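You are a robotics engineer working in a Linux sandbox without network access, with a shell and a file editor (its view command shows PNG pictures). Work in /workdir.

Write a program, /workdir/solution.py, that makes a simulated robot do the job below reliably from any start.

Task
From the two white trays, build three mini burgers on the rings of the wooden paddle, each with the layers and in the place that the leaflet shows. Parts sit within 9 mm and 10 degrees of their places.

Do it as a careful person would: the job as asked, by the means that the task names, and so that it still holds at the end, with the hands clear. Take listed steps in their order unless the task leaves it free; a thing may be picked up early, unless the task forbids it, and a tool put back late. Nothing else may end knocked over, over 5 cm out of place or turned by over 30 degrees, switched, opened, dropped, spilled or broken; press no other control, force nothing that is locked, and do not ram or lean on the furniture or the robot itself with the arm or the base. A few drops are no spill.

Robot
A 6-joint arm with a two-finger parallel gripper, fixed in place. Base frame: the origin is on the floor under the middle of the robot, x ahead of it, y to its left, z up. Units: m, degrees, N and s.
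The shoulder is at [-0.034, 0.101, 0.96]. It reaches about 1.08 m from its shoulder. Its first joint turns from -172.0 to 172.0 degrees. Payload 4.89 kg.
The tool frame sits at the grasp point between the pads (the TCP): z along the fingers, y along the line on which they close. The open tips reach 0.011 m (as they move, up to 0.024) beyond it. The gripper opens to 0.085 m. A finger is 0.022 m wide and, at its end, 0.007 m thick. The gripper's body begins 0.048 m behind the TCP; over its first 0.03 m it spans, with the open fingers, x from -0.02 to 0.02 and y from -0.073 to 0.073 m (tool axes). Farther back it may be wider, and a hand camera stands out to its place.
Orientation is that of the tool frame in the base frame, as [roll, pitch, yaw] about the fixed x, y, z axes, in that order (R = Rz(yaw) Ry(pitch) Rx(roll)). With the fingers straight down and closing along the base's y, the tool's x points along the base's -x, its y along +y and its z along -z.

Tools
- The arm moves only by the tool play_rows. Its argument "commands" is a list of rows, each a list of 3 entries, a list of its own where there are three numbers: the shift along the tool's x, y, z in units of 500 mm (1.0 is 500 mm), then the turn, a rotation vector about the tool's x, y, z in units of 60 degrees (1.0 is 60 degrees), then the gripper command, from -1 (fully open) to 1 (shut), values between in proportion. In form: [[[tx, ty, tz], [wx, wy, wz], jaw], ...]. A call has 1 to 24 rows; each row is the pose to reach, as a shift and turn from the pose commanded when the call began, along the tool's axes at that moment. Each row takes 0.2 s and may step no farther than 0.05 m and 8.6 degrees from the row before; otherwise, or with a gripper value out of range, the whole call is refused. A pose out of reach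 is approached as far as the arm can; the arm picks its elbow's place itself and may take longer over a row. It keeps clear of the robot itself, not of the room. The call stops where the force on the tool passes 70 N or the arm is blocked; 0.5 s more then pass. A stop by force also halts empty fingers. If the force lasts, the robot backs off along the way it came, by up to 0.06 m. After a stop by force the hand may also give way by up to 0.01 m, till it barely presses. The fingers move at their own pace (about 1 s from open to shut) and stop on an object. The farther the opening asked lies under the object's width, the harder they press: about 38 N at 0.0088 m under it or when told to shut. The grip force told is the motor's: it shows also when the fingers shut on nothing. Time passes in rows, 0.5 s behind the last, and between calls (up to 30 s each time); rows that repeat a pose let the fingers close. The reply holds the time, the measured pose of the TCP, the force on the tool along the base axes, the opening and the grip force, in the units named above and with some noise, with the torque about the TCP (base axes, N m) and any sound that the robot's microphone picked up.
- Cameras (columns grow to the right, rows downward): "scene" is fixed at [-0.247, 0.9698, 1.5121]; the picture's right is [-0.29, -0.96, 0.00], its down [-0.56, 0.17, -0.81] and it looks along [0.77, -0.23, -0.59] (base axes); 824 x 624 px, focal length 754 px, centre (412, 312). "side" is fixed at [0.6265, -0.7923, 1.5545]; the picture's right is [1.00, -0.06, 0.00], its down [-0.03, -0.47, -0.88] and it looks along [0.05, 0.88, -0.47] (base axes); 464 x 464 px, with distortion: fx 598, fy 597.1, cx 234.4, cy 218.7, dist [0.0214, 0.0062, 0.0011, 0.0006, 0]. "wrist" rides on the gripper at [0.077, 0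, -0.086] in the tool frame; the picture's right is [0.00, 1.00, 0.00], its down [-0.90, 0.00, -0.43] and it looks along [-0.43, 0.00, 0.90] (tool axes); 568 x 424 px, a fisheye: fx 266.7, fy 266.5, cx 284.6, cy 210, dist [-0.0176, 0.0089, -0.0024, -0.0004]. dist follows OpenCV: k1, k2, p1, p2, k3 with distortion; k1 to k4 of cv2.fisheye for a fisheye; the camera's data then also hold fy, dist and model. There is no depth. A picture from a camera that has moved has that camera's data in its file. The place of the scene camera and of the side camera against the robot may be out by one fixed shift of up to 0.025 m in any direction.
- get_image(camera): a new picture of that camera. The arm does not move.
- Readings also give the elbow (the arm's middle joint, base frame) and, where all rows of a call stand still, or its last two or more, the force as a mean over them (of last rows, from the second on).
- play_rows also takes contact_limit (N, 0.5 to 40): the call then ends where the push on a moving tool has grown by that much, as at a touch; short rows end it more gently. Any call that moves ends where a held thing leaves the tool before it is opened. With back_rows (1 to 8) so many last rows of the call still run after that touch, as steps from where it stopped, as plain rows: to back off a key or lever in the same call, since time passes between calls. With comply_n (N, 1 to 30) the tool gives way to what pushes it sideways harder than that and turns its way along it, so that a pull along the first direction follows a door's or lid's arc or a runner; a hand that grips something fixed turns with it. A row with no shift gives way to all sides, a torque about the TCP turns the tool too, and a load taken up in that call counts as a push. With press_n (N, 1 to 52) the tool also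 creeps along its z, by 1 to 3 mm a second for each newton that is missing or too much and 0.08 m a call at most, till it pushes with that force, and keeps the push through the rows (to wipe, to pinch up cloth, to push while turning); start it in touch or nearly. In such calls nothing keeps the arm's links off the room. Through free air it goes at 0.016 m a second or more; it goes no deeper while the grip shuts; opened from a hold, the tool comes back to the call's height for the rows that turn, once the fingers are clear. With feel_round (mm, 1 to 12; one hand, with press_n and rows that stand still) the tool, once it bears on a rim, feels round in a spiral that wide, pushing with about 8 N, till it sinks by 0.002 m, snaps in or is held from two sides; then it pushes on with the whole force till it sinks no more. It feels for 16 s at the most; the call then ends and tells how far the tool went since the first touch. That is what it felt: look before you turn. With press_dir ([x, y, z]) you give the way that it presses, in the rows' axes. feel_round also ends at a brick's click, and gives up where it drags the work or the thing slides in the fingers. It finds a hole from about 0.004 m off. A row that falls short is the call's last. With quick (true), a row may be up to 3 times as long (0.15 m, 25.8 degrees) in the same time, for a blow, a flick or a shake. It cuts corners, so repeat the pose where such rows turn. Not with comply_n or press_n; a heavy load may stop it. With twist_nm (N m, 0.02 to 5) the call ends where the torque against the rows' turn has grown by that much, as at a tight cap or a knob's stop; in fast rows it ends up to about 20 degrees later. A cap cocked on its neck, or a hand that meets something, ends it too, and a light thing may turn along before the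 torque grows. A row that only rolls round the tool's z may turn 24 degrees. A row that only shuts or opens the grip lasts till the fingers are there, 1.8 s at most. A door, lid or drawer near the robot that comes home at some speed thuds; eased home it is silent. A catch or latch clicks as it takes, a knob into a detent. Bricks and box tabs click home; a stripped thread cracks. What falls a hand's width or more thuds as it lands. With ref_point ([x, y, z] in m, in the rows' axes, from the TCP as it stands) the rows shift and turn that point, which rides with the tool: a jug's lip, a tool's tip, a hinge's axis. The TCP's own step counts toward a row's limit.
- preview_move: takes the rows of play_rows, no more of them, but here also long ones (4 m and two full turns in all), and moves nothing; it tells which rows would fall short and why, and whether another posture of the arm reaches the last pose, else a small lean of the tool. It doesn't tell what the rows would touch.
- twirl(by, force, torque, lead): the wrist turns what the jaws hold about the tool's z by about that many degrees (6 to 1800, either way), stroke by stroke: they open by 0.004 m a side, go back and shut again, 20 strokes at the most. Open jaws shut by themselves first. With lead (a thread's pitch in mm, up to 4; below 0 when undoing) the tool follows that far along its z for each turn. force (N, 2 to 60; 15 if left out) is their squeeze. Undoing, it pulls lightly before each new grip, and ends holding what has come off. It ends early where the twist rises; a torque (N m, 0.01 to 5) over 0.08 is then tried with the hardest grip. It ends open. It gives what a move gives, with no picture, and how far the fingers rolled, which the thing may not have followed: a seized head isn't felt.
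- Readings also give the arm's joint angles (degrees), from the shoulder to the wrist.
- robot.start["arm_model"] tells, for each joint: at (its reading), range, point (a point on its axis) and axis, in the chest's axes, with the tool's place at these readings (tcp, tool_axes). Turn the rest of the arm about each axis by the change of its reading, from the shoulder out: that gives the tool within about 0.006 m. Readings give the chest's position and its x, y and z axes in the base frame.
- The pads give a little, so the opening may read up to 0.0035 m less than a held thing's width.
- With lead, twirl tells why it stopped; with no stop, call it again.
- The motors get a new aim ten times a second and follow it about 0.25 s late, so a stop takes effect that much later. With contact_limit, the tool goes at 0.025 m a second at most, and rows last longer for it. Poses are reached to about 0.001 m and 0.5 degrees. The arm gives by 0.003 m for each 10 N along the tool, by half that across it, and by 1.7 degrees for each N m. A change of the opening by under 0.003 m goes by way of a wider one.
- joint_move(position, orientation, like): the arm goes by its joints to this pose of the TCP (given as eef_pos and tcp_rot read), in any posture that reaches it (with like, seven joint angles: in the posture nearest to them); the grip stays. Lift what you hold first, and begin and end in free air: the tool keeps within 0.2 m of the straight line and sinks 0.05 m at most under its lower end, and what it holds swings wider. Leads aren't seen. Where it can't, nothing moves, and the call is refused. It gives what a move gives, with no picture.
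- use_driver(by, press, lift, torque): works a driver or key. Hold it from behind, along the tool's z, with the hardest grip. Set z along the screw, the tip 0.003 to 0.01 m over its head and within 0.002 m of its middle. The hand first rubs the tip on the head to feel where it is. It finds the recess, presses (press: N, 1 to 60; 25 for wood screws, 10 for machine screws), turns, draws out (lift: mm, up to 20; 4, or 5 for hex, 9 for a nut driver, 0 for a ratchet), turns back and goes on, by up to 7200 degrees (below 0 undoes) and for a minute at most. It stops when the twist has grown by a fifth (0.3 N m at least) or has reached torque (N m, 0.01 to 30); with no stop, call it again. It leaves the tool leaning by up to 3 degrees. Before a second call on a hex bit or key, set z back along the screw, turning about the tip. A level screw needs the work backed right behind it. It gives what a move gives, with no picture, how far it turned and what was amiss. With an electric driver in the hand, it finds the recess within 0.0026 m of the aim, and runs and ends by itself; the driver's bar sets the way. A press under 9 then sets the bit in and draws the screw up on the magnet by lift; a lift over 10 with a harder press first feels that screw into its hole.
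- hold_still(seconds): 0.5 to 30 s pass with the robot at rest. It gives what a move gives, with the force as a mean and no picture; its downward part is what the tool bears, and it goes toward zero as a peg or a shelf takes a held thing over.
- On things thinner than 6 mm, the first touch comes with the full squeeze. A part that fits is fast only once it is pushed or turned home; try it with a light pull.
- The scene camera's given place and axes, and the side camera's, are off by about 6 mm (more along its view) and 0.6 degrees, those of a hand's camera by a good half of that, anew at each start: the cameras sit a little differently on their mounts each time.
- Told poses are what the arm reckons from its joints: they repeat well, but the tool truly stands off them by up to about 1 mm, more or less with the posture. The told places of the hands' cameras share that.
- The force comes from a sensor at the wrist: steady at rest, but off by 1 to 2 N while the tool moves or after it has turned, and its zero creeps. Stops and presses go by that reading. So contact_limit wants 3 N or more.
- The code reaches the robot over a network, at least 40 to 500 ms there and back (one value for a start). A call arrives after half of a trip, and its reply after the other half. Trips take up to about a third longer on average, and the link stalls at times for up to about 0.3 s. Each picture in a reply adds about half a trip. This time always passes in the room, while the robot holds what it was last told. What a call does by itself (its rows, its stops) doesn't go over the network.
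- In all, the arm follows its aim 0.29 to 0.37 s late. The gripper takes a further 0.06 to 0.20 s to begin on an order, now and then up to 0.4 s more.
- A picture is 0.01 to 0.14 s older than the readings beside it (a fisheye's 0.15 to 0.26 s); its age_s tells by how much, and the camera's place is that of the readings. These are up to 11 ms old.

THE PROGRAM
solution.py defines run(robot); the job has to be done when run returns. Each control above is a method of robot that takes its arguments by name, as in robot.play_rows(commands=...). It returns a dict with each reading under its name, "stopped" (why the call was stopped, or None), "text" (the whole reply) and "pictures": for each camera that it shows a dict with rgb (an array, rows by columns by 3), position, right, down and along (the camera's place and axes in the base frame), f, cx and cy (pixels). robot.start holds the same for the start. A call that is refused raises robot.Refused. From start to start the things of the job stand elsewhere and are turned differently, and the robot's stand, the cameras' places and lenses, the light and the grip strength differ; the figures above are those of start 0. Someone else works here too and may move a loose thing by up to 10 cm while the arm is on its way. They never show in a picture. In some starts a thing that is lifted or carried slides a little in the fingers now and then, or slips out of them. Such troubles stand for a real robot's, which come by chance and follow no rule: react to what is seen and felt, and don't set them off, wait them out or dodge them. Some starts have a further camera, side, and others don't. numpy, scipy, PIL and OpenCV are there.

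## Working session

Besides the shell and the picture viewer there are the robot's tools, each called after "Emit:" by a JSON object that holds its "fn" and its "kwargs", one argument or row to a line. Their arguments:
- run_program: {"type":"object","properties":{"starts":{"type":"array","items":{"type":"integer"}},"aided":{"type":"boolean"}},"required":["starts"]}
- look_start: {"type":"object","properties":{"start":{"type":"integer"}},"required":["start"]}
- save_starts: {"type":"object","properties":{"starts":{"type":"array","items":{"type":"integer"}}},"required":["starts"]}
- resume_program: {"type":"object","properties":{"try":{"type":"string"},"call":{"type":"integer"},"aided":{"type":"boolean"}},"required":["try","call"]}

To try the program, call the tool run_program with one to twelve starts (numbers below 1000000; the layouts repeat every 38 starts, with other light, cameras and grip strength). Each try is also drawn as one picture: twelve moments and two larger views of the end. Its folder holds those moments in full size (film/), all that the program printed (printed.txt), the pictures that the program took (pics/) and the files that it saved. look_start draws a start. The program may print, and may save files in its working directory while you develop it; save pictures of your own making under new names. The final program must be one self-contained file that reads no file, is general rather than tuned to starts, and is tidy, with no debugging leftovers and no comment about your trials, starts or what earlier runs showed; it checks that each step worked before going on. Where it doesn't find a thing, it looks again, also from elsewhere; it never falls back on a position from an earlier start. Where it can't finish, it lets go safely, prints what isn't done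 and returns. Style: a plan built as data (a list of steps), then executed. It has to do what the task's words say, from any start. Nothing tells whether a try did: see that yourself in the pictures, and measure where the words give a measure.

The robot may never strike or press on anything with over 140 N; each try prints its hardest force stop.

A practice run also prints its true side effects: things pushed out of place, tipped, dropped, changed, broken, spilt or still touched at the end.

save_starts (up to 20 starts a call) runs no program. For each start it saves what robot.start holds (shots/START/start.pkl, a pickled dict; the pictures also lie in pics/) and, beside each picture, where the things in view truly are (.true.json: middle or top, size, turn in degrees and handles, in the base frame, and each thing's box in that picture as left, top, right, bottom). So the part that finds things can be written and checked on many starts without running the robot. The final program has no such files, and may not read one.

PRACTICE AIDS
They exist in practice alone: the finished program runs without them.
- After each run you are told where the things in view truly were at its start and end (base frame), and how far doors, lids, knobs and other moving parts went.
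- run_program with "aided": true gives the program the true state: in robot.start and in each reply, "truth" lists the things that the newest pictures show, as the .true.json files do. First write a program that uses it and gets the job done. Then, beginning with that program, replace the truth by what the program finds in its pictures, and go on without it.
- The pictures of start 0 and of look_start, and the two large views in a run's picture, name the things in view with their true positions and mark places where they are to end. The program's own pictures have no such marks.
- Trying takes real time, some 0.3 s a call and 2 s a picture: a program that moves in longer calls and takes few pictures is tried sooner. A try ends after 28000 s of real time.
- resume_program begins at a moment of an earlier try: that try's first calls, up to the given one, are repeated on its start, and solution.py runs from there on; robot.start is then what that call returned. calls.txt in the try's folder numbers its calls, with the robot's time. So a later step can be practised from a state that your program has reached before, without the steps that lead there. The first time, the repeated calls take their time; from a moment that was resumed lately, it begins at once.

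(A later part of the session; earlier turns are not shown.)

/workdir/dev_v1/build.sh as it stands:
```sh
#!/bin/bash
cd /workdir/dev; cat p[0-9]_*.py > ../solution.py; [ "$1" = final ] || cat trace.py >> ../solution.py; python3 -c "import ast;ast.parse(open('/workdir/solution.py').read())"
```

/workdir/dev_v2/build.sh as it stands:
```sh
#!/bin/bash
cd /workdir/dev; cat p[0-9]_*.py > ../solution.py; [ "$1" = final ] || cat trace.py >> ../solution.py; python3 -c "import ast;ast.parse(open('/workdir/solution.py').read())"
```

Emit:
{"fn": "run_program", "kwargs": {
  "starts": [1,12,40,51,20,21,22,25,26,65,28,30]
}}

```text
start 1: the program ran to its end; ended at 650 s after 283 calls; force stops 0; side effects: none; picture: runs/011_start1/film.png
truly, at the start (base frame, m): serving paddle middle [0.594, 0.636, 0.808], turned -45.0 degrees; mini bun bottom middle [0.144, 0.878, 0.808], turned 7.0 degrees; fried mini patty middle [0.306, 0.787, 0.81], turned 2.0 degrees; cheese round middle [0.589, 0.464, 0.804], turned -84.0 degrees; fried mini patty middle [0.509, 0.572, 0.806], turned 148.0 degrees; onion slice middle [0.902, 0.225, 0.804], turned 31.0 degrees; mini bun top middle [0.366, 0.727, 0.816], turned 49.0 degrees; mini bun bottom middle [0.408, 0.622, 0.808], turned -110.0 degrees; cucumber slice middle [0.732, 0.456, 0.808], turned 96.0 degrees; fried mini patty middle [0.348, 0.881, 0.81], turned -173.0 degrees; cheese round middle [0.839, 0.443, 0.808], turned -76.0 degrees; small tomato slice middle [0.684, 0.409, 0.808], turned -45.0 degrees; mini bun top middle [0.414, 0.774, 0.816], turned -170.0 degrees; mini bun bottom middle [0.224, 0.95, 0.808], turned 115.0 degrees; small tomato slice middle [0.972, 0.336, 0.804], turned 115.0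 degrees; fried mini patty middle [0.792, 0.396, 0.81], turned 143.0 degrees
truly, at the end (base frame, m): serving paddle middle [0.594, 0.636, 0.808], turned -45.0 degrees; mini bun bottom middle [0.644, 0.59, 0.824], turned 8.0 degrees; fried mini patty middle [0.58, 0.652, 0.847], turned -68.0 degrees; cheese round middle [0.516, 0.716, 0.848], turned -83.0 degrees; fried mini patty middle [0.516, 0.716, 0.838], turned 147.0 degrees; onion slice middle [0.518, 0.714, 0.868], turned 32.0 degrees; mini bun top middle [0.642, 0.591, 0.883], turned 4.0 degrees; mini bun bottom middle [0.515, 0.716, 0.824], turned -174.0 degrees; cucumber slice middle [0.643, 0.589, 0.866], turned 97.0 degrees; fried mini patty middle [0.515, 0.715, 0.858], turned -168.0 degrees; cheese round middle [0.58, 0.651, 0.857], turned 10.0 degrees; small tomato slice middle [0.644, 0.588, 0.836], turned -135.0 degrees; mini bun top middle [0.516, 0.715, 0.885], turned -135.0 degrees; mini bun bottom middle [0.579, 0.653, 0.824], turned 125.0 degrees; small tomato slice middle [0.579, 0.653, 0.865], turned 90.0 degrees; fried mini patty middle [0.642, 0.59, 0.847], turned 93.0 degrees
All three burgers are built.

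start 12: the program ran to its end; ended at 564 s after 277 calls; force stops 0; side effects: none; picture: runs/011_start12/film.png
truly, at the start (base frame, m): serving paddle middle [0.594, 0.495, 0.808], turned -45.0 degrees; mini bun bottom middle [0.246, 0.706, 0.812], turned -45.0 degrees; fried mini patty middle [0.306, 0.646, 0.81], turned 2.0 degrees; cheese round middle [0.675, 0.262, 0.808], turned 5.0 degrees; fried mini patty middle [0.354, 0.693, 0.81], turned 143.0 degrees; onion slice middle [0.93, 0.059, 0.804], turned -178.0 degrees; mini bun top middle [0.366, 0.585, 0.816], turned 49.0 degrees; mini bun bottom middle [0.349, 0.806, 0.812], turned -141.0 degrees; cucumber slice middle [0.55, 0.379, 0.804], turned -9.0 degrees; fried mini patty middle [0.401, 0.74, 0.81], turned -76.0 degrees; cheese round middle [0.839, 0.302, 0.808], turned -76.0 degrees; small tomato slice middle [0.599, 0.31, 0.804], turned -48.0 degrees; mini bun top middle [0.493, 0.444, 0.812], turned 76.0 degrees; mini bun bottom middle [0.173, 0.767, 0.808], turned 92.0 degrees; small tomato slice middle [0.841, 0.174, 0.808], turned -155.0 degrees; fried mini patty middle [0.765, 0.222, 0.81], turned 175.0 degrees
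truly, at the end (base frame, m): serving paddle middle [0.594, 0.495, 0.808], turned -45.0 degrees; mini bun bottom middle [0.578, 0.512, 0.824], turned 10.0 degrees; fried mini patty middle [0.516, 0.575, 0.858], turned 71.0 degrees; cheese round middle [0.515, 0.576, 0.848], turned 94.0 degrees; fried mini patty middle [0.516, 0.575, 0.838], turned -168.0 degrees; onion slice middle [0.515, 0.576, 0.868], turned -178.0 degrees; mini bun top middle [0.643, 0.447, 0.883], turned 99.0 degrees; mini bun bottom middle [0.515, 0.574, 0.824], turned -51.0 degrees; cucumber slice middle [0.578, 0.511, 0.836], turned -10.0 degrees; fried mini patty middle [0.579, 0.511, 0.847], turned 4.0 degrees; cheese round middle [0.579, 0.511, 0.857], turned -1.0 degrees; small tomato slice middle [0.643, 0.447, 0.836], turned -49.0 degrees; mini bun top middle [0.516, 0.575, 0.885], turned 51.0 degrees; mini bun bottom middle [0.642, 0.447, 0.824], turned 92.0 degrees; small tomato slice middle [0.579, 0.511, 0.865], turned -156.0 degrees; fried mini patty middle [0.643, 0.447, 0.847], turned 175.0 degrees
All three burgers are built.

start 40: the program ran to its end; ended at 678 s after 294 calls; force stops 0; side effects: none; picture: runs/011_start40/film.png
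truly, at the start (base frame, m): serving paddle middle [0.555, 0.531, 0.808], turned -47.0 degrees; mini bun bottom middle [0.211, 0.741, 0.812], turned -45.0 degrees; fried mini patty middle [0.271, 0.681, 0.81], turned 2.0 degrees; cheese round middle [0.709, 0.243, 0.808], turned 2.0 degrees; fried mini patty middle [0.389, 0.543, 0.806], turned 31.0 degrees; onion slice middle [0.572, 0.343, 0.804], turned -141.0 degrees; mini bun top middle [0.451, 0.487, 0.812], turned 140.0 degrees; mini bun bottom middle [0.232, 0.894, 0.808], turned -102.0 degrees; cucumber slice middle [0.697, 0.35, 0.808], turned 96.0 degrees; fried mini patty middle [0.366, 0.776, 0.81], turned -76.0 degrees; cheese round middle [0.953, 0.202, 0.804], turned -23.0 degrees; small tomato slice middle [0.649, 0.303, 0.808], turned -45.0 degrees; mini bun top middle [0.331, 0.61, 0.816], turned 34.0 degrees; mini bun bottom middle [0.305, 0.836, 0.812], turned -123.0 degrees; small tomato slice middle [0.817, 0.23, 0.808], turned -170.0 degrees; fried mini patty middle [0.757, 0.29, 0.81], turned 143.0 degrees
truly, at the end (base frame, m): serving paddle middle [0.555, 0.531, 0.808], turned -47.0 degrees; mini bun bottom middle [0.54, 0.547, 0.824], turned 8.0 degrees; fried mini patty middle [0.478, 0.614, 0.858], turned -86.0 degrees; cheese round middle [0.478, 0.615, 0.848], turned -76.0 degrees; fried mini patty middle [0.479, 0.614, 0.838], turned 33.0 degrees; onion slice middle [0.6, 0.482, 0.857], turned -144.0 degrees; mini bun top middle [0.48, 0.612, 0.885], turned 113.0 degrees; mini bun bottom middle [0.601, 0.481, 0.824], turned -126.0 degrees; cucumber slice middle [0.539, 0.548, 0.836], turned 53.0 degrees; fried mini patty middle [0.539, 0.548, 0.847], turned -158.0 degrees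; cheese round middle [0.54, 0.546, 0.857], turned -11.0 degrees; small tomato slice middle [0.601, 0.481, 0.836], turned -103.0 degrees; mini bun top middle [0.602, 0.481, 0.883], turned -24.0 degrees; mini bun bottom middle [0.479, 0.614, 0.824], turned -36.0 degrees; small tomato slice middle [0.54, 0.547, 0.865], turned -137.0 degrees; fried mini patty middle [0.6, 0.481, 0.847], turned 141.0 degrees
Setback: the paddle does not show where it was.
All three burgers are built.

start 51: the program ran to its end; ended at 724 s after 324 calls; force stops 0; side effects: none; picture: runs/011_start51/film.png
truly, at the start (base frame, m): serving paddle middle [0.594, 0.566, 0.808], turned -45.0 degrees; mini bun bottom middle [0.162, 0.76, 0.808], turned 131.0 degrees; fried mini patty middle [0.189, 0.841, 0.806], turned -40.0 degrees; cheese round middle [0.617, 0.397, 0.804], turned 99.0 degrees; fried mini patty middle [0.354, 0.764, 0.81], turned 143.0 degrees; onion slice middle [0.729, 0.279, 0.808], turned -52.0 degrees; mini bun top middle [0.366, 0.656, 0.816], turned 49.0 degrees; mini bun bottom middle [0.293, 0.824, 0.812], turned 96.0 degrees; cucumber slice middle [0.487, 0.531, 0.804], turned -137.0 degrees; fried mini patty middle [0.401, 0.811, 0.81], turned -76.0 degrees; cheese round middle [0.839, 0.373, 0.808], turned -76.0 degrees; small tomato slice middle [0.531, 0.454, 0.804], turned -133.0 degrees; mini bun top middle [0.418, 0.583, 0.812], turned -153.0 degrees; mini bun bottom middle [0.251, 0.914, 0.808], turned 122.0 degrees; small tomato slice middle [0.958, 0.236, 0.804], turned -138.0 degrees; fried mini patty middle [0.792, 0.325, 0.81], turned 143.0 degrees
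truly, at the end (base frame, m): serving paddle middle [0.594, 0.566, 0.808], turned -45.0 degrees; mini bun bottom middle [0.577, 0.583, 0.824], turned 87.0 degrees; fried mini patty middle [0.515, 0.646, 0.858], turned -40.0 degrees; cheese round middle [0.515, 0.646, 0.848], turned 99.0 degrees; fried mini patty middle [0.515, 0.646, 0.838], turned 93.0 degrees; onion slice middle [0.514, 0.646, 0.868], turned -143.0 degrees; mini bun top middle [0.645, 0.518, 0.883], turned 105.0 degrees; mini bun bottom middle [0.515, 0.646, 0.824], turned 66.0 degrees; cucumber slice middle [0.643, 0.518, 0.866], turned -87.0 degrees; fried mini patty middle [0.577, 0.584, 0.847], turned -150.0 degrees; cheese round middle [0.578, 0.583, 0.857], turned -151.0 degrees; small tomato slice middle [0.643, 0.518, 0.836], turned -132.0 degrees; mini bun top middle [0.516, 0.646, 0.885], turned -153.0 degrees; mini bun bottom middle [0.642, 0.518, 0.824], turned 127.0 degrees; small tomato slice middle [0.579, 0.582, 0.865], turned -138.0 degrees; fried mini patty middle [0.642, 0.519, 0.847], turned 93.0 degrees
All three burgers are built.

start 20: the program ran to its end; ended at 593 s after 288 calls; force stops 0; side effects: none; picture: runs/011_start20/film.png
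truly, at the start (base frame, m): serving paddle middle [0.525, 0.501, 0.808], turned -48.0 degrees; mini bun bottom middle [0.105, 0.742, 0.808], turned -24.0 degrees; fried mini patty middle [0.235, 0.646, 0.81], turned 2.0 degrees; cheese round middle [0.839, 0.149, 0.804], turned 155.0 degrees; fried mini patty middle [0.283, 0.693, 0.81], turned 143.0 degrees; onion slice middle [0.734, 0.147, 0.808], turned 49.0 degrees; mini bun top middle [0.385, 0.493, 0.812], turned 126.0 degrees; mini bun bottom middle [0.196, 0.851, 0.808], turned -63.0 degrees; cucumber slice middle [0.801, 0.287, 0.808], turned 13.0 degrees; fried mini patty middle [0.446, 0.417, 0.806], turned 19.0 degrees; cheese round middle [0.502, 0.347, 0.804], turned -67.0 degrees; small tomato slice middle [0.614, 0.268, 0.808], turned -45.0 degrees; mini bun top middle [0.385, 0.674, 0.816], turned 138.0 degrees; mini bun bottom middle [0.27, 0.801, 0.812], turned -123.0 degrees; small tomato slice middle [0.883, 0.071, 0.804], turned -167.0 degrees; fried mini patty middle [0.721, 0.255, 0.81], turned 143.0 degrees
truly, at the end (base frame, m): serving paddle middle [0.525, 0.501, 0.808], turned -48.0 degrees; mini bun bottom middle [0.572, 0.452, 0.824], turned -27.0 degrees; fried mini patty middle [0.451, 0.583, 0.858], turned 76.0 degrees; cheese round middle [0.512, 0.518, 0.857], turned 152.0 degrees; fried mini patty middle [0.511, 0.518, 0.847], turned -169.0 degrees; onion slice middle [0.451, 0.584, 0.868], turned 107.0 degrees; mini bun top middle [0.45, 0.584, 0.885], turned 144.0 degrees; mini bun bottom middle [0.51, 0.518, 0.824], turned -66.0 degrees; cucumber slice middle [0.512, 0.516, 0.836], turned 100.0 degrees; fried mini patty middle [0.45, 0.583, 0.838], turned 17.0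 degrees; cheese round middle [0.45, 0.584, 0.848], turned -64.0 degrees; small tomato slice middle [0.572, 0.452, 0.836], turned 8.0 degrees; mini bun top middle [0.509, 0.521, 0.882], turned 176.0 degrees; mini bun bottom middle [0.451, 0.583, 0.824], turned -35.0 degrees; small tomato slice middle [0.51, 0.519, 0.865], turned -164.0 degrees; fried mini patty middle [0.572, 0.452, 0.847], turned 146.0 degrees
All three burgers are built.

start 21: the program ran to its end; ended at 600 s after 284 calls; force stops 0; side effects: none; picture: runs/011_start21/film.png
truly, at the start (base frame, m): serving paddle middle [0.605, 0.581, 0.808], turned -43.0 degrees; mini bun bottom middle [0.481, 0.526, 0.808], turned 129.0 degrees; fried mini patty middle [0.306, 0.716, 0.81], turned 2.0 degrees; cheese round middle [0.684, 0.245, 0.804], turned -34.0 degrees; fried mini patty middle [0.353, 0.764, 0.81], turned 143.0 degrees; onion slice middle [0.828, 0.244, 0.808], turned -25.0 degrees; mini bun top middle [0.366, 0.656, 0.816], turned 49.0 degrees; mini bun bottom middle [0.259, 0.914, 0.808], turned -27.0 degrees; cucumber slice middle [0.759, 0.17, 0.804], turned 88.0 degrees; fried mini patty middle [0.401, 0.811, 0.81], turned -76.0 degrees; cheese round middle [0.839, 0.373, 0.808], turned -76.0 degrees; small tomato slice middle [0.552, 0.465, 0.804], turned 162.0 degrees; mini bun top middle [0.413, 0.704, 0.816], turned -170.0 degrees; mini bun bottom middle [0.34, 0.871, 0.812], turned -123.0 degrees; small tomato slice middle [0.901, 0.139, 0.804], turned -42.0 degrees; fried mini patty middle [0.792, 0.326, 0.81], turned 143.0 degrees
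truly, at the end (base frame, m): serving paddle middle [0.605, 0.581, 0.808], turned -43.0 degrees; mini bun bottom middle [0.523, 0.658, 0.824], turned 71.0 degrees; fried mini patty middle [0.524, 0.657, 0.858], turned -66.0 degrees; cheese round middle [0.59, 0.596, 0.857], turned -117.0 degrees; fried mini patty middle [0.587, 0.597, 0.847], turned 101.0 degrees; onion slice middle [0.525, 0.657, 0.868], turned -24.0 degrees; mini bun top middle [0.59, 0.597, 0.882], turned 95.0 degrees; mini bun bottom middle [0.655, 0.536, 0.824], turned -20.0 degrees; cucumber slice middle [0.59, 0.595, 0.836], turned 1.0 degrees; fried mini patty middle [0.523, 0.658, 0.838], turned -149.0 degrees; cheese round middle [0.525, 0.657, 0.848], turned -145.0 degrees; small tomato slice middle [0.656, 0.534, 0.836], turned 164.0 degrees; mini bun top middle [0.523, 0.656, 0.885], turned 157.0 degrees; mini bun bottom middle [0.589, 0.597, 0.824], turned 164.0 degrees; small tomato slice middle [0.589, 0.596, 0.865], turned -39.0 degrees; fried mini patty middle [0.656, 0.535, 0.847], turned 146.0 degrees
All three burgers are built.

start 22: the program ran to its end; ended at 613 s after 285 calls; force stops 0; side effects: none; picture: runs/011_start22/film.png
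truly, at the start (base frame, m): serving paddle middle [0.642, 0.474, 0.808], turned -47.0 degrees; mini bun bottom middle [0.215, 0.641, 0.808], turned -5.0 degrees; fried mini patty middle [0.342, 0.61, 0.81], turned 2.0 degrees; cheese round middle [0.598, 0.31, 0.804], turned 37.0 degrees; fried mini patty middle [0.44, 0.71, 0.81], turned 145.0 degrees; onion slice middle [0.793, 0.065, 0.804], turned 50.0 degrees; mini bun top middle [0.543, 0.389, 0.812], turned -11.0 degrees; mini bun bottom middle [0.31, 0.697, 0.812], turned -35.0 degrees; cucumber slice middle [0.803, 0.31, 0.808], turned -120.0 degrees; fried mini patty middle [0.429, 0.45, 0.806], turned 44.0 degrees; cheese round middle [0.875, 0.267, 0.808], turned -76.0 degrees; small tomato slice middle [0.72, 0.232, 0.808], turned -45.0 degrees; mini bun top middle [0.449, 0.598, 0.816], turned -170.0 degrees; mini bun bottom middle [0.307, 0.819, 0.808], turned 139.0 degrees; small tomato slice middle [0.887, 0.159, 0.808], turned -170.0 degrees; fried mini patty middle [0.827, 0.219, 0.81], turned 143.0 degrees
truly, at the end (base frame, m): serving paddle middle [0.642, 0.474, 0.808], turned -47.0 degrees; mini bun bottom middle [0.626, 0.492, 0.824], turned -92.0 degrees; fried mini patty middle [0.567, 0.556, 0.858], turned 76.0 degrees; cheese round middle [0.567, 0.556, 0.848], turned 35.0 degrees; fried mini patty middle [0.629, 0.49, 0.847], turned -131.0 degrees; onion slice middle [0.69, 0.425, 0.857], turned 127.0 degrees; mini bun top middle [0.627, 0.491, 0.882], turned -12.0 degrees; mini bun bottom middle [0.565, 0.558, 0.824], turned -72.0 degrees; cucumber slice middle [0.629, 0.491, 0.836], turned -123.0 degrees; fried mini patty middle [0.567, 0.557, 0.838], turned 42.0 degrees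; cheese round middle [0.63, 0.489, 0.857], turned -2.0 degrees; small tomato slice middle [0.69, 0.424, 0.836], turned 44.0 degrees; mini bun top middle [0.689, 0.425, 0.883], turned -167.0 degrees; mini bun bottom middle [0.689, 0.427, 0.824], turned 137.0 degrees; small tomato slice middle [0.628, 0.491, 0.865], turned -171.0 degrees; fried mini patty middle [0.691, 0.424, 0.847], turned -169.0 degrees
All three burgers are built.

start 25: the program ran to its end; ended at 689 s after 308 calls; force stops 0; side effects: none; picture: runs/011_start25/film.png
truly, at the start (base frame, m): serving paddle middle [0.488, 0.601, 0.808], turned -45.0 degrees; mini bun bottom middle [0.14, 0.812, 0.812], turned -45.0 degrees; fried mini patty middle [0.2, 0.752, 0.81], turned 2.0 degrees; cheese round middle [0.813, 0.226, 0.804], turned 52.0 degrees; fried mini patty middle [0.177, 0.978, 0.806], turned -7.0 degrees; onion slice middle [0.74, 0.16, 0.804], turned -129.0 degrees; mini bun top middle [0.26, 0.692, 0.816], turned 49.0 degrees; mini bun bottom middle [0.296, 0.852, 0.812], turned 4.0 degrees; cucumber slice middle [0.602, 0.26, 0.804], turned 111.0 degrees; fried mini patty middle [0.054, 0.859, 0.806], turned -56.0 degrees; cheese round middle [0.473, 0.461, 0.804], turned -60.0 degrees; small tomato slice middle [0.416, 0.514, 0.804], turned -127.0 degrees; mini bun top middle [0.354, 0.786, 0.816], turned 62.0 degrees; mini bun bottom middle [0.234, 0.907, 0.812], turned -123.0 degrees; small tomato slice middle [0.723, 0.279, 0.808], turned -97.0 degrees; fried mini patty middle [0.686, 0.361, 0.81], turned 143.0 degrees
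truly, at the end (base frame, m): serving paddle middle [0.488, 0.601, 0.808], turned -45.0 degrees; mini bun bottom middle [0.54, 0.553, 0.824], turned 45.0 degrees; fried mini patty middle [0.41, 0.681, 0.838], turned 78.0 degrees; cheese round middle [0.474, 0.617, 0.857], turned 53.0 degrees; fried mini patty middle [0.412, 0.68, 0.858], turned 9.0 degrees; onion slice middle [0.409, 0.68, 0.868], turned -129.0 degrees; mini bun top middle [0.538, 0.553, 0.883], turned 93.0 degrees; mini bun bottom middle [0.41, 0.681, 0.824], turned -81.0 degrees; cucumber slice middle [0.537, 0.553, 0.866], turned 21.0 degrees; fried mini patty middle [0.538, 0.556, 0.847], turned -56.0 degrees; cheese round middle [0.409, 0.682, 0.848], turned -59.0 degrees; small tomato slice middle [0.536, 0.556, 0.836], turned -126.0 degrees; mini bun top middle [0.41, 0.679, 0.885], turned 118.0 degrees; mini bun bottom middle [0.471, 0.62, 0.824], turned 163.0 degrees; small tomato slice middle [0.474, 0.616, 0.865], turned -97.0 degrees; fried mini patty middle [0.473, 0.619, 0.847], turned 143.0 degrees
Setback: the move ended early (stopped in row 8: the held thing left the tool; the commanded pose is now the measured one).
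All three burgers are built.

start 26: the program ran to its end; ended at 570 s after 282 calls; force stops 0; side effects: none; picture: runs/011_start26/film.png
truly, at the start (base frame, m): serving paddle middle [0.523, 0.566, 0.808], turned -45.0 degrees; mini bun bottom middle [0.11, 0.838, 0.808], turned -34.0 degrees; fried mini patty middle [0.457, 0.469, 0.806], turned 85.0 degrees; cheese round middle [0.674, 0.278, 0.808], turned 2.0 degrees; fried mini patty middle [0.283, 0.764, 0.81], turned 143.0 degrees; onion slice middle [0.739, 0.237, 0.808], turned -42.0 degrees; mini bun top middle [0.369, 0.555, 0.812], turned -19.0 degrees; mini bun bottom middle [0.223, 0.824, 0.812], turned 96.0 degrees; cucumber slice middle [0.661, 0.385, 0.808], turned 96.0 degrees; fried mini patty middle [0.33, 0.811, 0.81], turned -76.0 degrees; cheese round middle [0.768, 0.387, 0.808], turned -58.0 degrees; small tomato slice middle [0.521, 0.382, 0.804], turned 40.0 degrees; mini bun top middle [0.343, 0.704, 0.816], turned -170.0 degrees; mini bun bottom middle [0.206, 0.933, 0.808], turned -42.0 degrees; small tomato slice middle [0.82, 0.313, 0.808], turned 105.0 degrees; fried mini patty middle [0.77, 0.148, 0.806], turned 51.0 degrees
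truly, at the end (base frame, m): serving paddle middle [0.523, 0.566, 0.808], turned -45.0 degrees; mini bun bottom middle [0.57, 0.518, 0.824], turned -34.0 degrees; fried mini patty middle [0.444, 0.644, 0.838], turned 85.0 degrees; cheese round middle [0.506, 0.581, 0.857], turned 77.0 degrees; fried mini patty middle [0.506, 0.582, 0.847], turned -168.0 degrees; onion slice middle [0.444, 0.644, 0.868], turned -43.0 degrees; mini bun top middle [0.443, 0.645, 0.885], turned -19.0 degrees; mini bun bottom middle [0.443, 0.645, 0.824], turned 56.0 degrees; cucumber slice middle [0.508, 0.58, 0.836], turned 56.0 degrees; fried mini patty middle [0.569, 0.518, 0.847], turned -1.0 degrees; cheese round middle [0.442, 0.646, 0.848], turned 32.0 degrees; small tomato slice middle [0.571, 0.517, 0.836], turned 40.0 degrees; mini bun top middle [0.506, 0.581, 0.882], turned -127.0 degrees; mini bun bottom middle [0.506, 0.582, 0.824], turned -32.0 degrees; small tomato slice middle [0.505, 0.581, 0.865], turned 160.0 degrees; fried mini patty middle [0.445, 0.643, 0.858], turned 51.0 degrees
All three burgers are built.

start 65: the program ran to its end; ended at 628 s after 304 calls; force stops 0; side effects: none; picture: runs/011_start65/film.png
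truly, at the start (base frame, m): serving paddle middle [0.556, 0.52, 0.808], turned -45.0 degrees; mini bun bottom middle [0.212, 0.736, 0.812], turned -45.0 degrees; fried mini patty middle [0.272, 0.676, 0.81], turned 2.0 degrees; cheese round middle [0.55, 0.36, 0.804], turned 53.0 degrees; fried mini patty middle [0.145, 0.806, 0.806], turned -53.0 degrees; onion slice middle [0.881, 0.111, 0.804], turned 14.0 degrees; mini bun top middle [0.404, 0.513, 0.812], turned 13.0 degrees; mini bun bottom middle [0.26, 0.783, 0.812], turned 96.0 degrees; cucumber slice middle [0.697, 0.35, 0.808], turned 96.0 degrees; fried mini patty middle [0.367, 0.77, 0.81], turned -76.0 degrees; cheese round middle [0.804, 0.337, 0.808], turned -76.0 degrees; small tomato slice middle [0.766, 0.193, 0.808], turned 41.0 degrees; mini bun top middle [0.354, 0.625, 0.816], turned -122.0 degrees; mini bun bottom middle [0.252, 0.914, 0.808], turned 174.0 degrees; small tomato slice middle [0.97, 0.181, 0.804], turned -42.0 degrees; fried mini patty middle [0.757, 0.29, 0.81], turned 143.0 degrees
truly, at the end (base frame, m): serving paddle middle [0.556, 0.52, 0.808], turned -45.0 degrees; mini bun bottom middle [0.539, 0.536, 0.824], turned -101.0 degrees; fried mini patty middle [0.54, 0.534, 0.847], turned -77.0 degrees; cheese round middle [0.477, 0.598, 0.848], turned 53.0 degrees; fried mini patty middle [0.475, 0.599, 0.858], turned -54.0 degrees; onion slice middle [0.476, 0.598, 0.868], turned 21.0 degrees; mini bun top middle [0.477, 0.598, 0.885], turned 30.0 degrees; mini bun bottom middle [0.475, 0.599, 0.824], turned 56.0 degrees; cucumber slice middle [0.54, 0.534, 0.836], turned 96.0 degrees; fried mini patty middle [0.477, 0.597, 0.838], turned -151.0 degrees; cheese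 round middle [0.541, 0.534, 0.857], turned -151.0 degrees; small tomato slice middle [0.604, 0.469, 0.836], turned -24.0 degrees; mini bun top middle [0.604, 0.471, 0.883], turned -121.0 degrees; mini bun bottom middle [0.603, 0.471, 0.824], turned 169.0 degrees; small tomato slice middle [0.54, 0.535, 0.865], turned -41.0 degrees; fried mini patty middle [0.603, 0.47, 0.847], turned 93.0 degrees
Setback: the move ended early (stopped in row 22: the held thing left the tool; the commanded pose is now the measured one).
All three burgers are built.

start 28: the program ran to its end; ended at 599 s after 281 calls; force stops 0; side effects: none; picture: runs/011_start28/film.png
truly, at the start (base frame, m): serving paddle middle [0.575, 0.617, 0.808], turned -49.0 degrees; mini bun bottom middle [0.211, 0.812, 0.812], turned -45.0 degrees; fried mini patty middle [0.271, 0.752, 0.81], turned 2.0 degrees; cheese round middle [0.687, 0.239, 0.804], turned -93.0 degrees; fried mini patty middle [0.481, 0.548, 0.806], turned 153.0 degrees; onion slice middle [0.848, 0.147, 0.804], turned 78.0 degrees; mini bun top middle [0.331, 0.692, 0.816], turned 49.0 degrees; mini bun bottom middle [0.258, 0.859, 0.812], turned 96.0 degrees; cucumber slice middle [0.697, 0.421, 0.808], turned 96.0 degrees; fried mini patty middle [0.204, 0.931, 0.806], turned 54.0 degrees; cheese round middle [0.806, 0.417, 0.808], turned 24.0 degrees; small tomato slice middle [0.558, 0.449, 0.804], turned 37.0 degrees; mini bun top middle [0.422, 0.609, 0.812], turned 44.0 degrees; mini bun bottom middle [0.305, 0.907, 0.812], turned -123.0 degrees; small tomato slice middle [0.817, 0.301, 0.808], turned -170.0 degrees; fried mini patty middle [0.757, 0.361, 0.81], turned 143.0 degrees
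truly, at the end (base frame, m): serving paddle middle [0.575, 0.617, 0.808], turned -49.0 degrees; mini bun bottom middle [0.619, 0.566, 0.824], turned -107.0 degrees; fried mini patty middle [0.563, 0.633, 0.847], turned 71.0 degrees; cheese round middle [0.562, 0.634, 0.857], turned 177.0 degrees; fried mini patty middle [0.504, 0.702, 0.838], turned 152.0 degrees; onion slice middle [0.503, 0.703, 0.868], turned 75.0 degrees; mini bun top middle [0.618, 0.567, 0.883], turned -6.0 degrees; mini bun bottom middle [0.563, 0.634, 0.824], turned 131.0 degrees; cucumber slice middle [0.563, 0.634, 0.836], turned 132.0 degrees; fried mini patty middle [0.505, 0.702, 0.858], turned 59.0 degrees; cheese round middle [0.506, 0.701, 0.848], turned 110.0 degrees; small tomato slice middle [0.621, 0.565, 0.836], turned 37.0 degrees; mini bun top middle [0.561, 0.634, 0.882], turned 44.0 degrees; mini bun bottom middle [0.502, 0.703, 0.824], turned 172.0 degrees; small tomato slice middle [0.562, 0.634, 0.865], turned -173.0 degrees; fried mini patty middle [0.621, 0.565, 0.847], turned 142.0 degrees
All three burgers are built.

start 30: the program ran to its end; ended at 622 s after 317 calls; force stops 0; side effects: none; picture: runs/011_start30/film.png
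truly, at the start (base frame, m): serving paddle middle [0.603, 0.579, 0.808], turned -46.0 degrees; mini bun bottom middle [0.158, 0.821, 0.808], turned 118.0 degrees; fried mini patty middle [0.262, 0.786, 0.81], turned -159.0 degrees; cheese round middle [1.02, 0.204, 0.804], turned 121.0 degrees; fried mini patty middle [0.354, 0.764, 0.81], turned 143.0 degrees; onion slice middle [0.835, 0.112, 0.804], turned 60.0 degrees; mini bun top middle [0.272, 0.646, 0.812], turned 109.0 degrees; mini bun bottom middle [0.436, 0.584, 0.808], turned 95.0 degrees; cucumber slice middle [0.647, 0.281, 0.804], turned -154.0 degrees; fried mini patty middle [0.401, 0.811, 0.81], turned -76.0 degrees; cheese round middle [0.747, 0.399, 0.808], turned -138.0 degrees; small tomato slice middle [0.576, 0.419, 0.804], turned -129.0 degrees; mini bun top middle [0.414, 0.704, 0.816], turned -170.0 degrees; mini bun bottom middle [0.305, 0.948, 0.808], turned -129.0 degrees; small tomato slice middle [0.852, 0.265, 0.808], turned -170.0 degrees; fried mini patty middle [0.732, 0.308, 0.81], turned 36.0 degrees
truly, at the end (base frame, m): serving paddle middle [0.603, 0.579, 0.808], turned -46.0 degrees; mini bun bottom middle [0.588, 0.593, 0.824], turned 117.0 degrees; fried mini patty middle [0.526, 0.659, 0.858], turned -165.0 degrees; cheese round middle [0.588, 0.594, 0.857], turned -147.0 degrees; fried mini patty middle [0.587, 0.594, 0.847], turned 142.0 degrees; onion slice middle [0.525, 0.659, 0.868], turned 58.0 degrees; mini bun top middle [0.651, 0.528, 0.883], turned -177.0 degrees; mini bun bottom middle [0.526, 0.659, 0.824], turned 38.0 degrees; cucumber slice middle [0.587, 0.594, 0.836], turned -70.0 degrees; fried mini patty middle [0.525, 0.659, 0.838], turned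 -2.0 degrees; cheese round middle [0.526, 0.659, 0.848], turned -140.0 degrees; small tomato slice middle [0.65, 0.528, 0.836], turned -130.0 degrees; mini bun top middle [0.589, 0.593, 0.882], turned -161.0 degrees; mini bun bottom middle [0.651, 0.528, 0.824], turned 143.0 degrees; small tomato slice middle [0.588, 0.593, 0.865], turned 153.0 degrees; fried mini patty middle [0.65, 0.529, 0.847], turned 79.0 degrees
The fingers shut to 48 mm at the bun bottom.
Setback: the bun bottom is not where it was.
Setback: the move ended early (stopped in row 1: the held thing left the tool; the commanded pose is now the measured one).
All three burgers are built.
```

```bash
cd /workdir && ls dev runs | head -80 && cat dev/build.sh && wc -l dev/p*.py
```

```text
dev:
all.py
build.sh
drops.py
dropstats.py
ed.py
p1_head.py
p2_vision.py
p3_hand.py
p4_arm.py
p5_job.py
replay.py
show.py
show2.py
stats.py
t1.py
t2.py
t3.py
t4.py
t5.py
tools.py
trace.py

runs:
003_start2
004_start2
005_start13
005_start20
005_start23
005_start24
005_start27
005_start29
005_start35
005_start38
006_start0
007_start0
007_start20
008_start23
008_start24
008_start29
008_start38
009_start1
009_start10
009_start11
009_start12
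009_start3
009_start36
009_start4
009_start5
009_start6
009_start7
009_start8
009_start9
010_start14
010_start15
010_start16
010_start17
010_start18
010_start19
011_start1
011_start12
011_start20
011_start21
011_start22
011_start25
011_start26
011_start28
011_start30
011_start40
011_start51
011_start65
#!/bin/bash
cd /workdir/dev; cat p[0-9]_*.py > ../solution.py; [ "$1" = final ] || cat trace.py >> ../solution.py
if [ "$1" = drops ]; then echo "NDROPS=${2:-5}" >> ../solution.py; cat drops.py >> ../solution.py; fi
python3 -c "import ast;ast.parse(open('/workdir/solution.py').read())"
  150 dev/p1_head.py
  420 dev/p2_vision.py
   33 dev/p3_hand.py
  143 dev/p4_arm.py
  525 dev/p5_job.py
 1271 total
```

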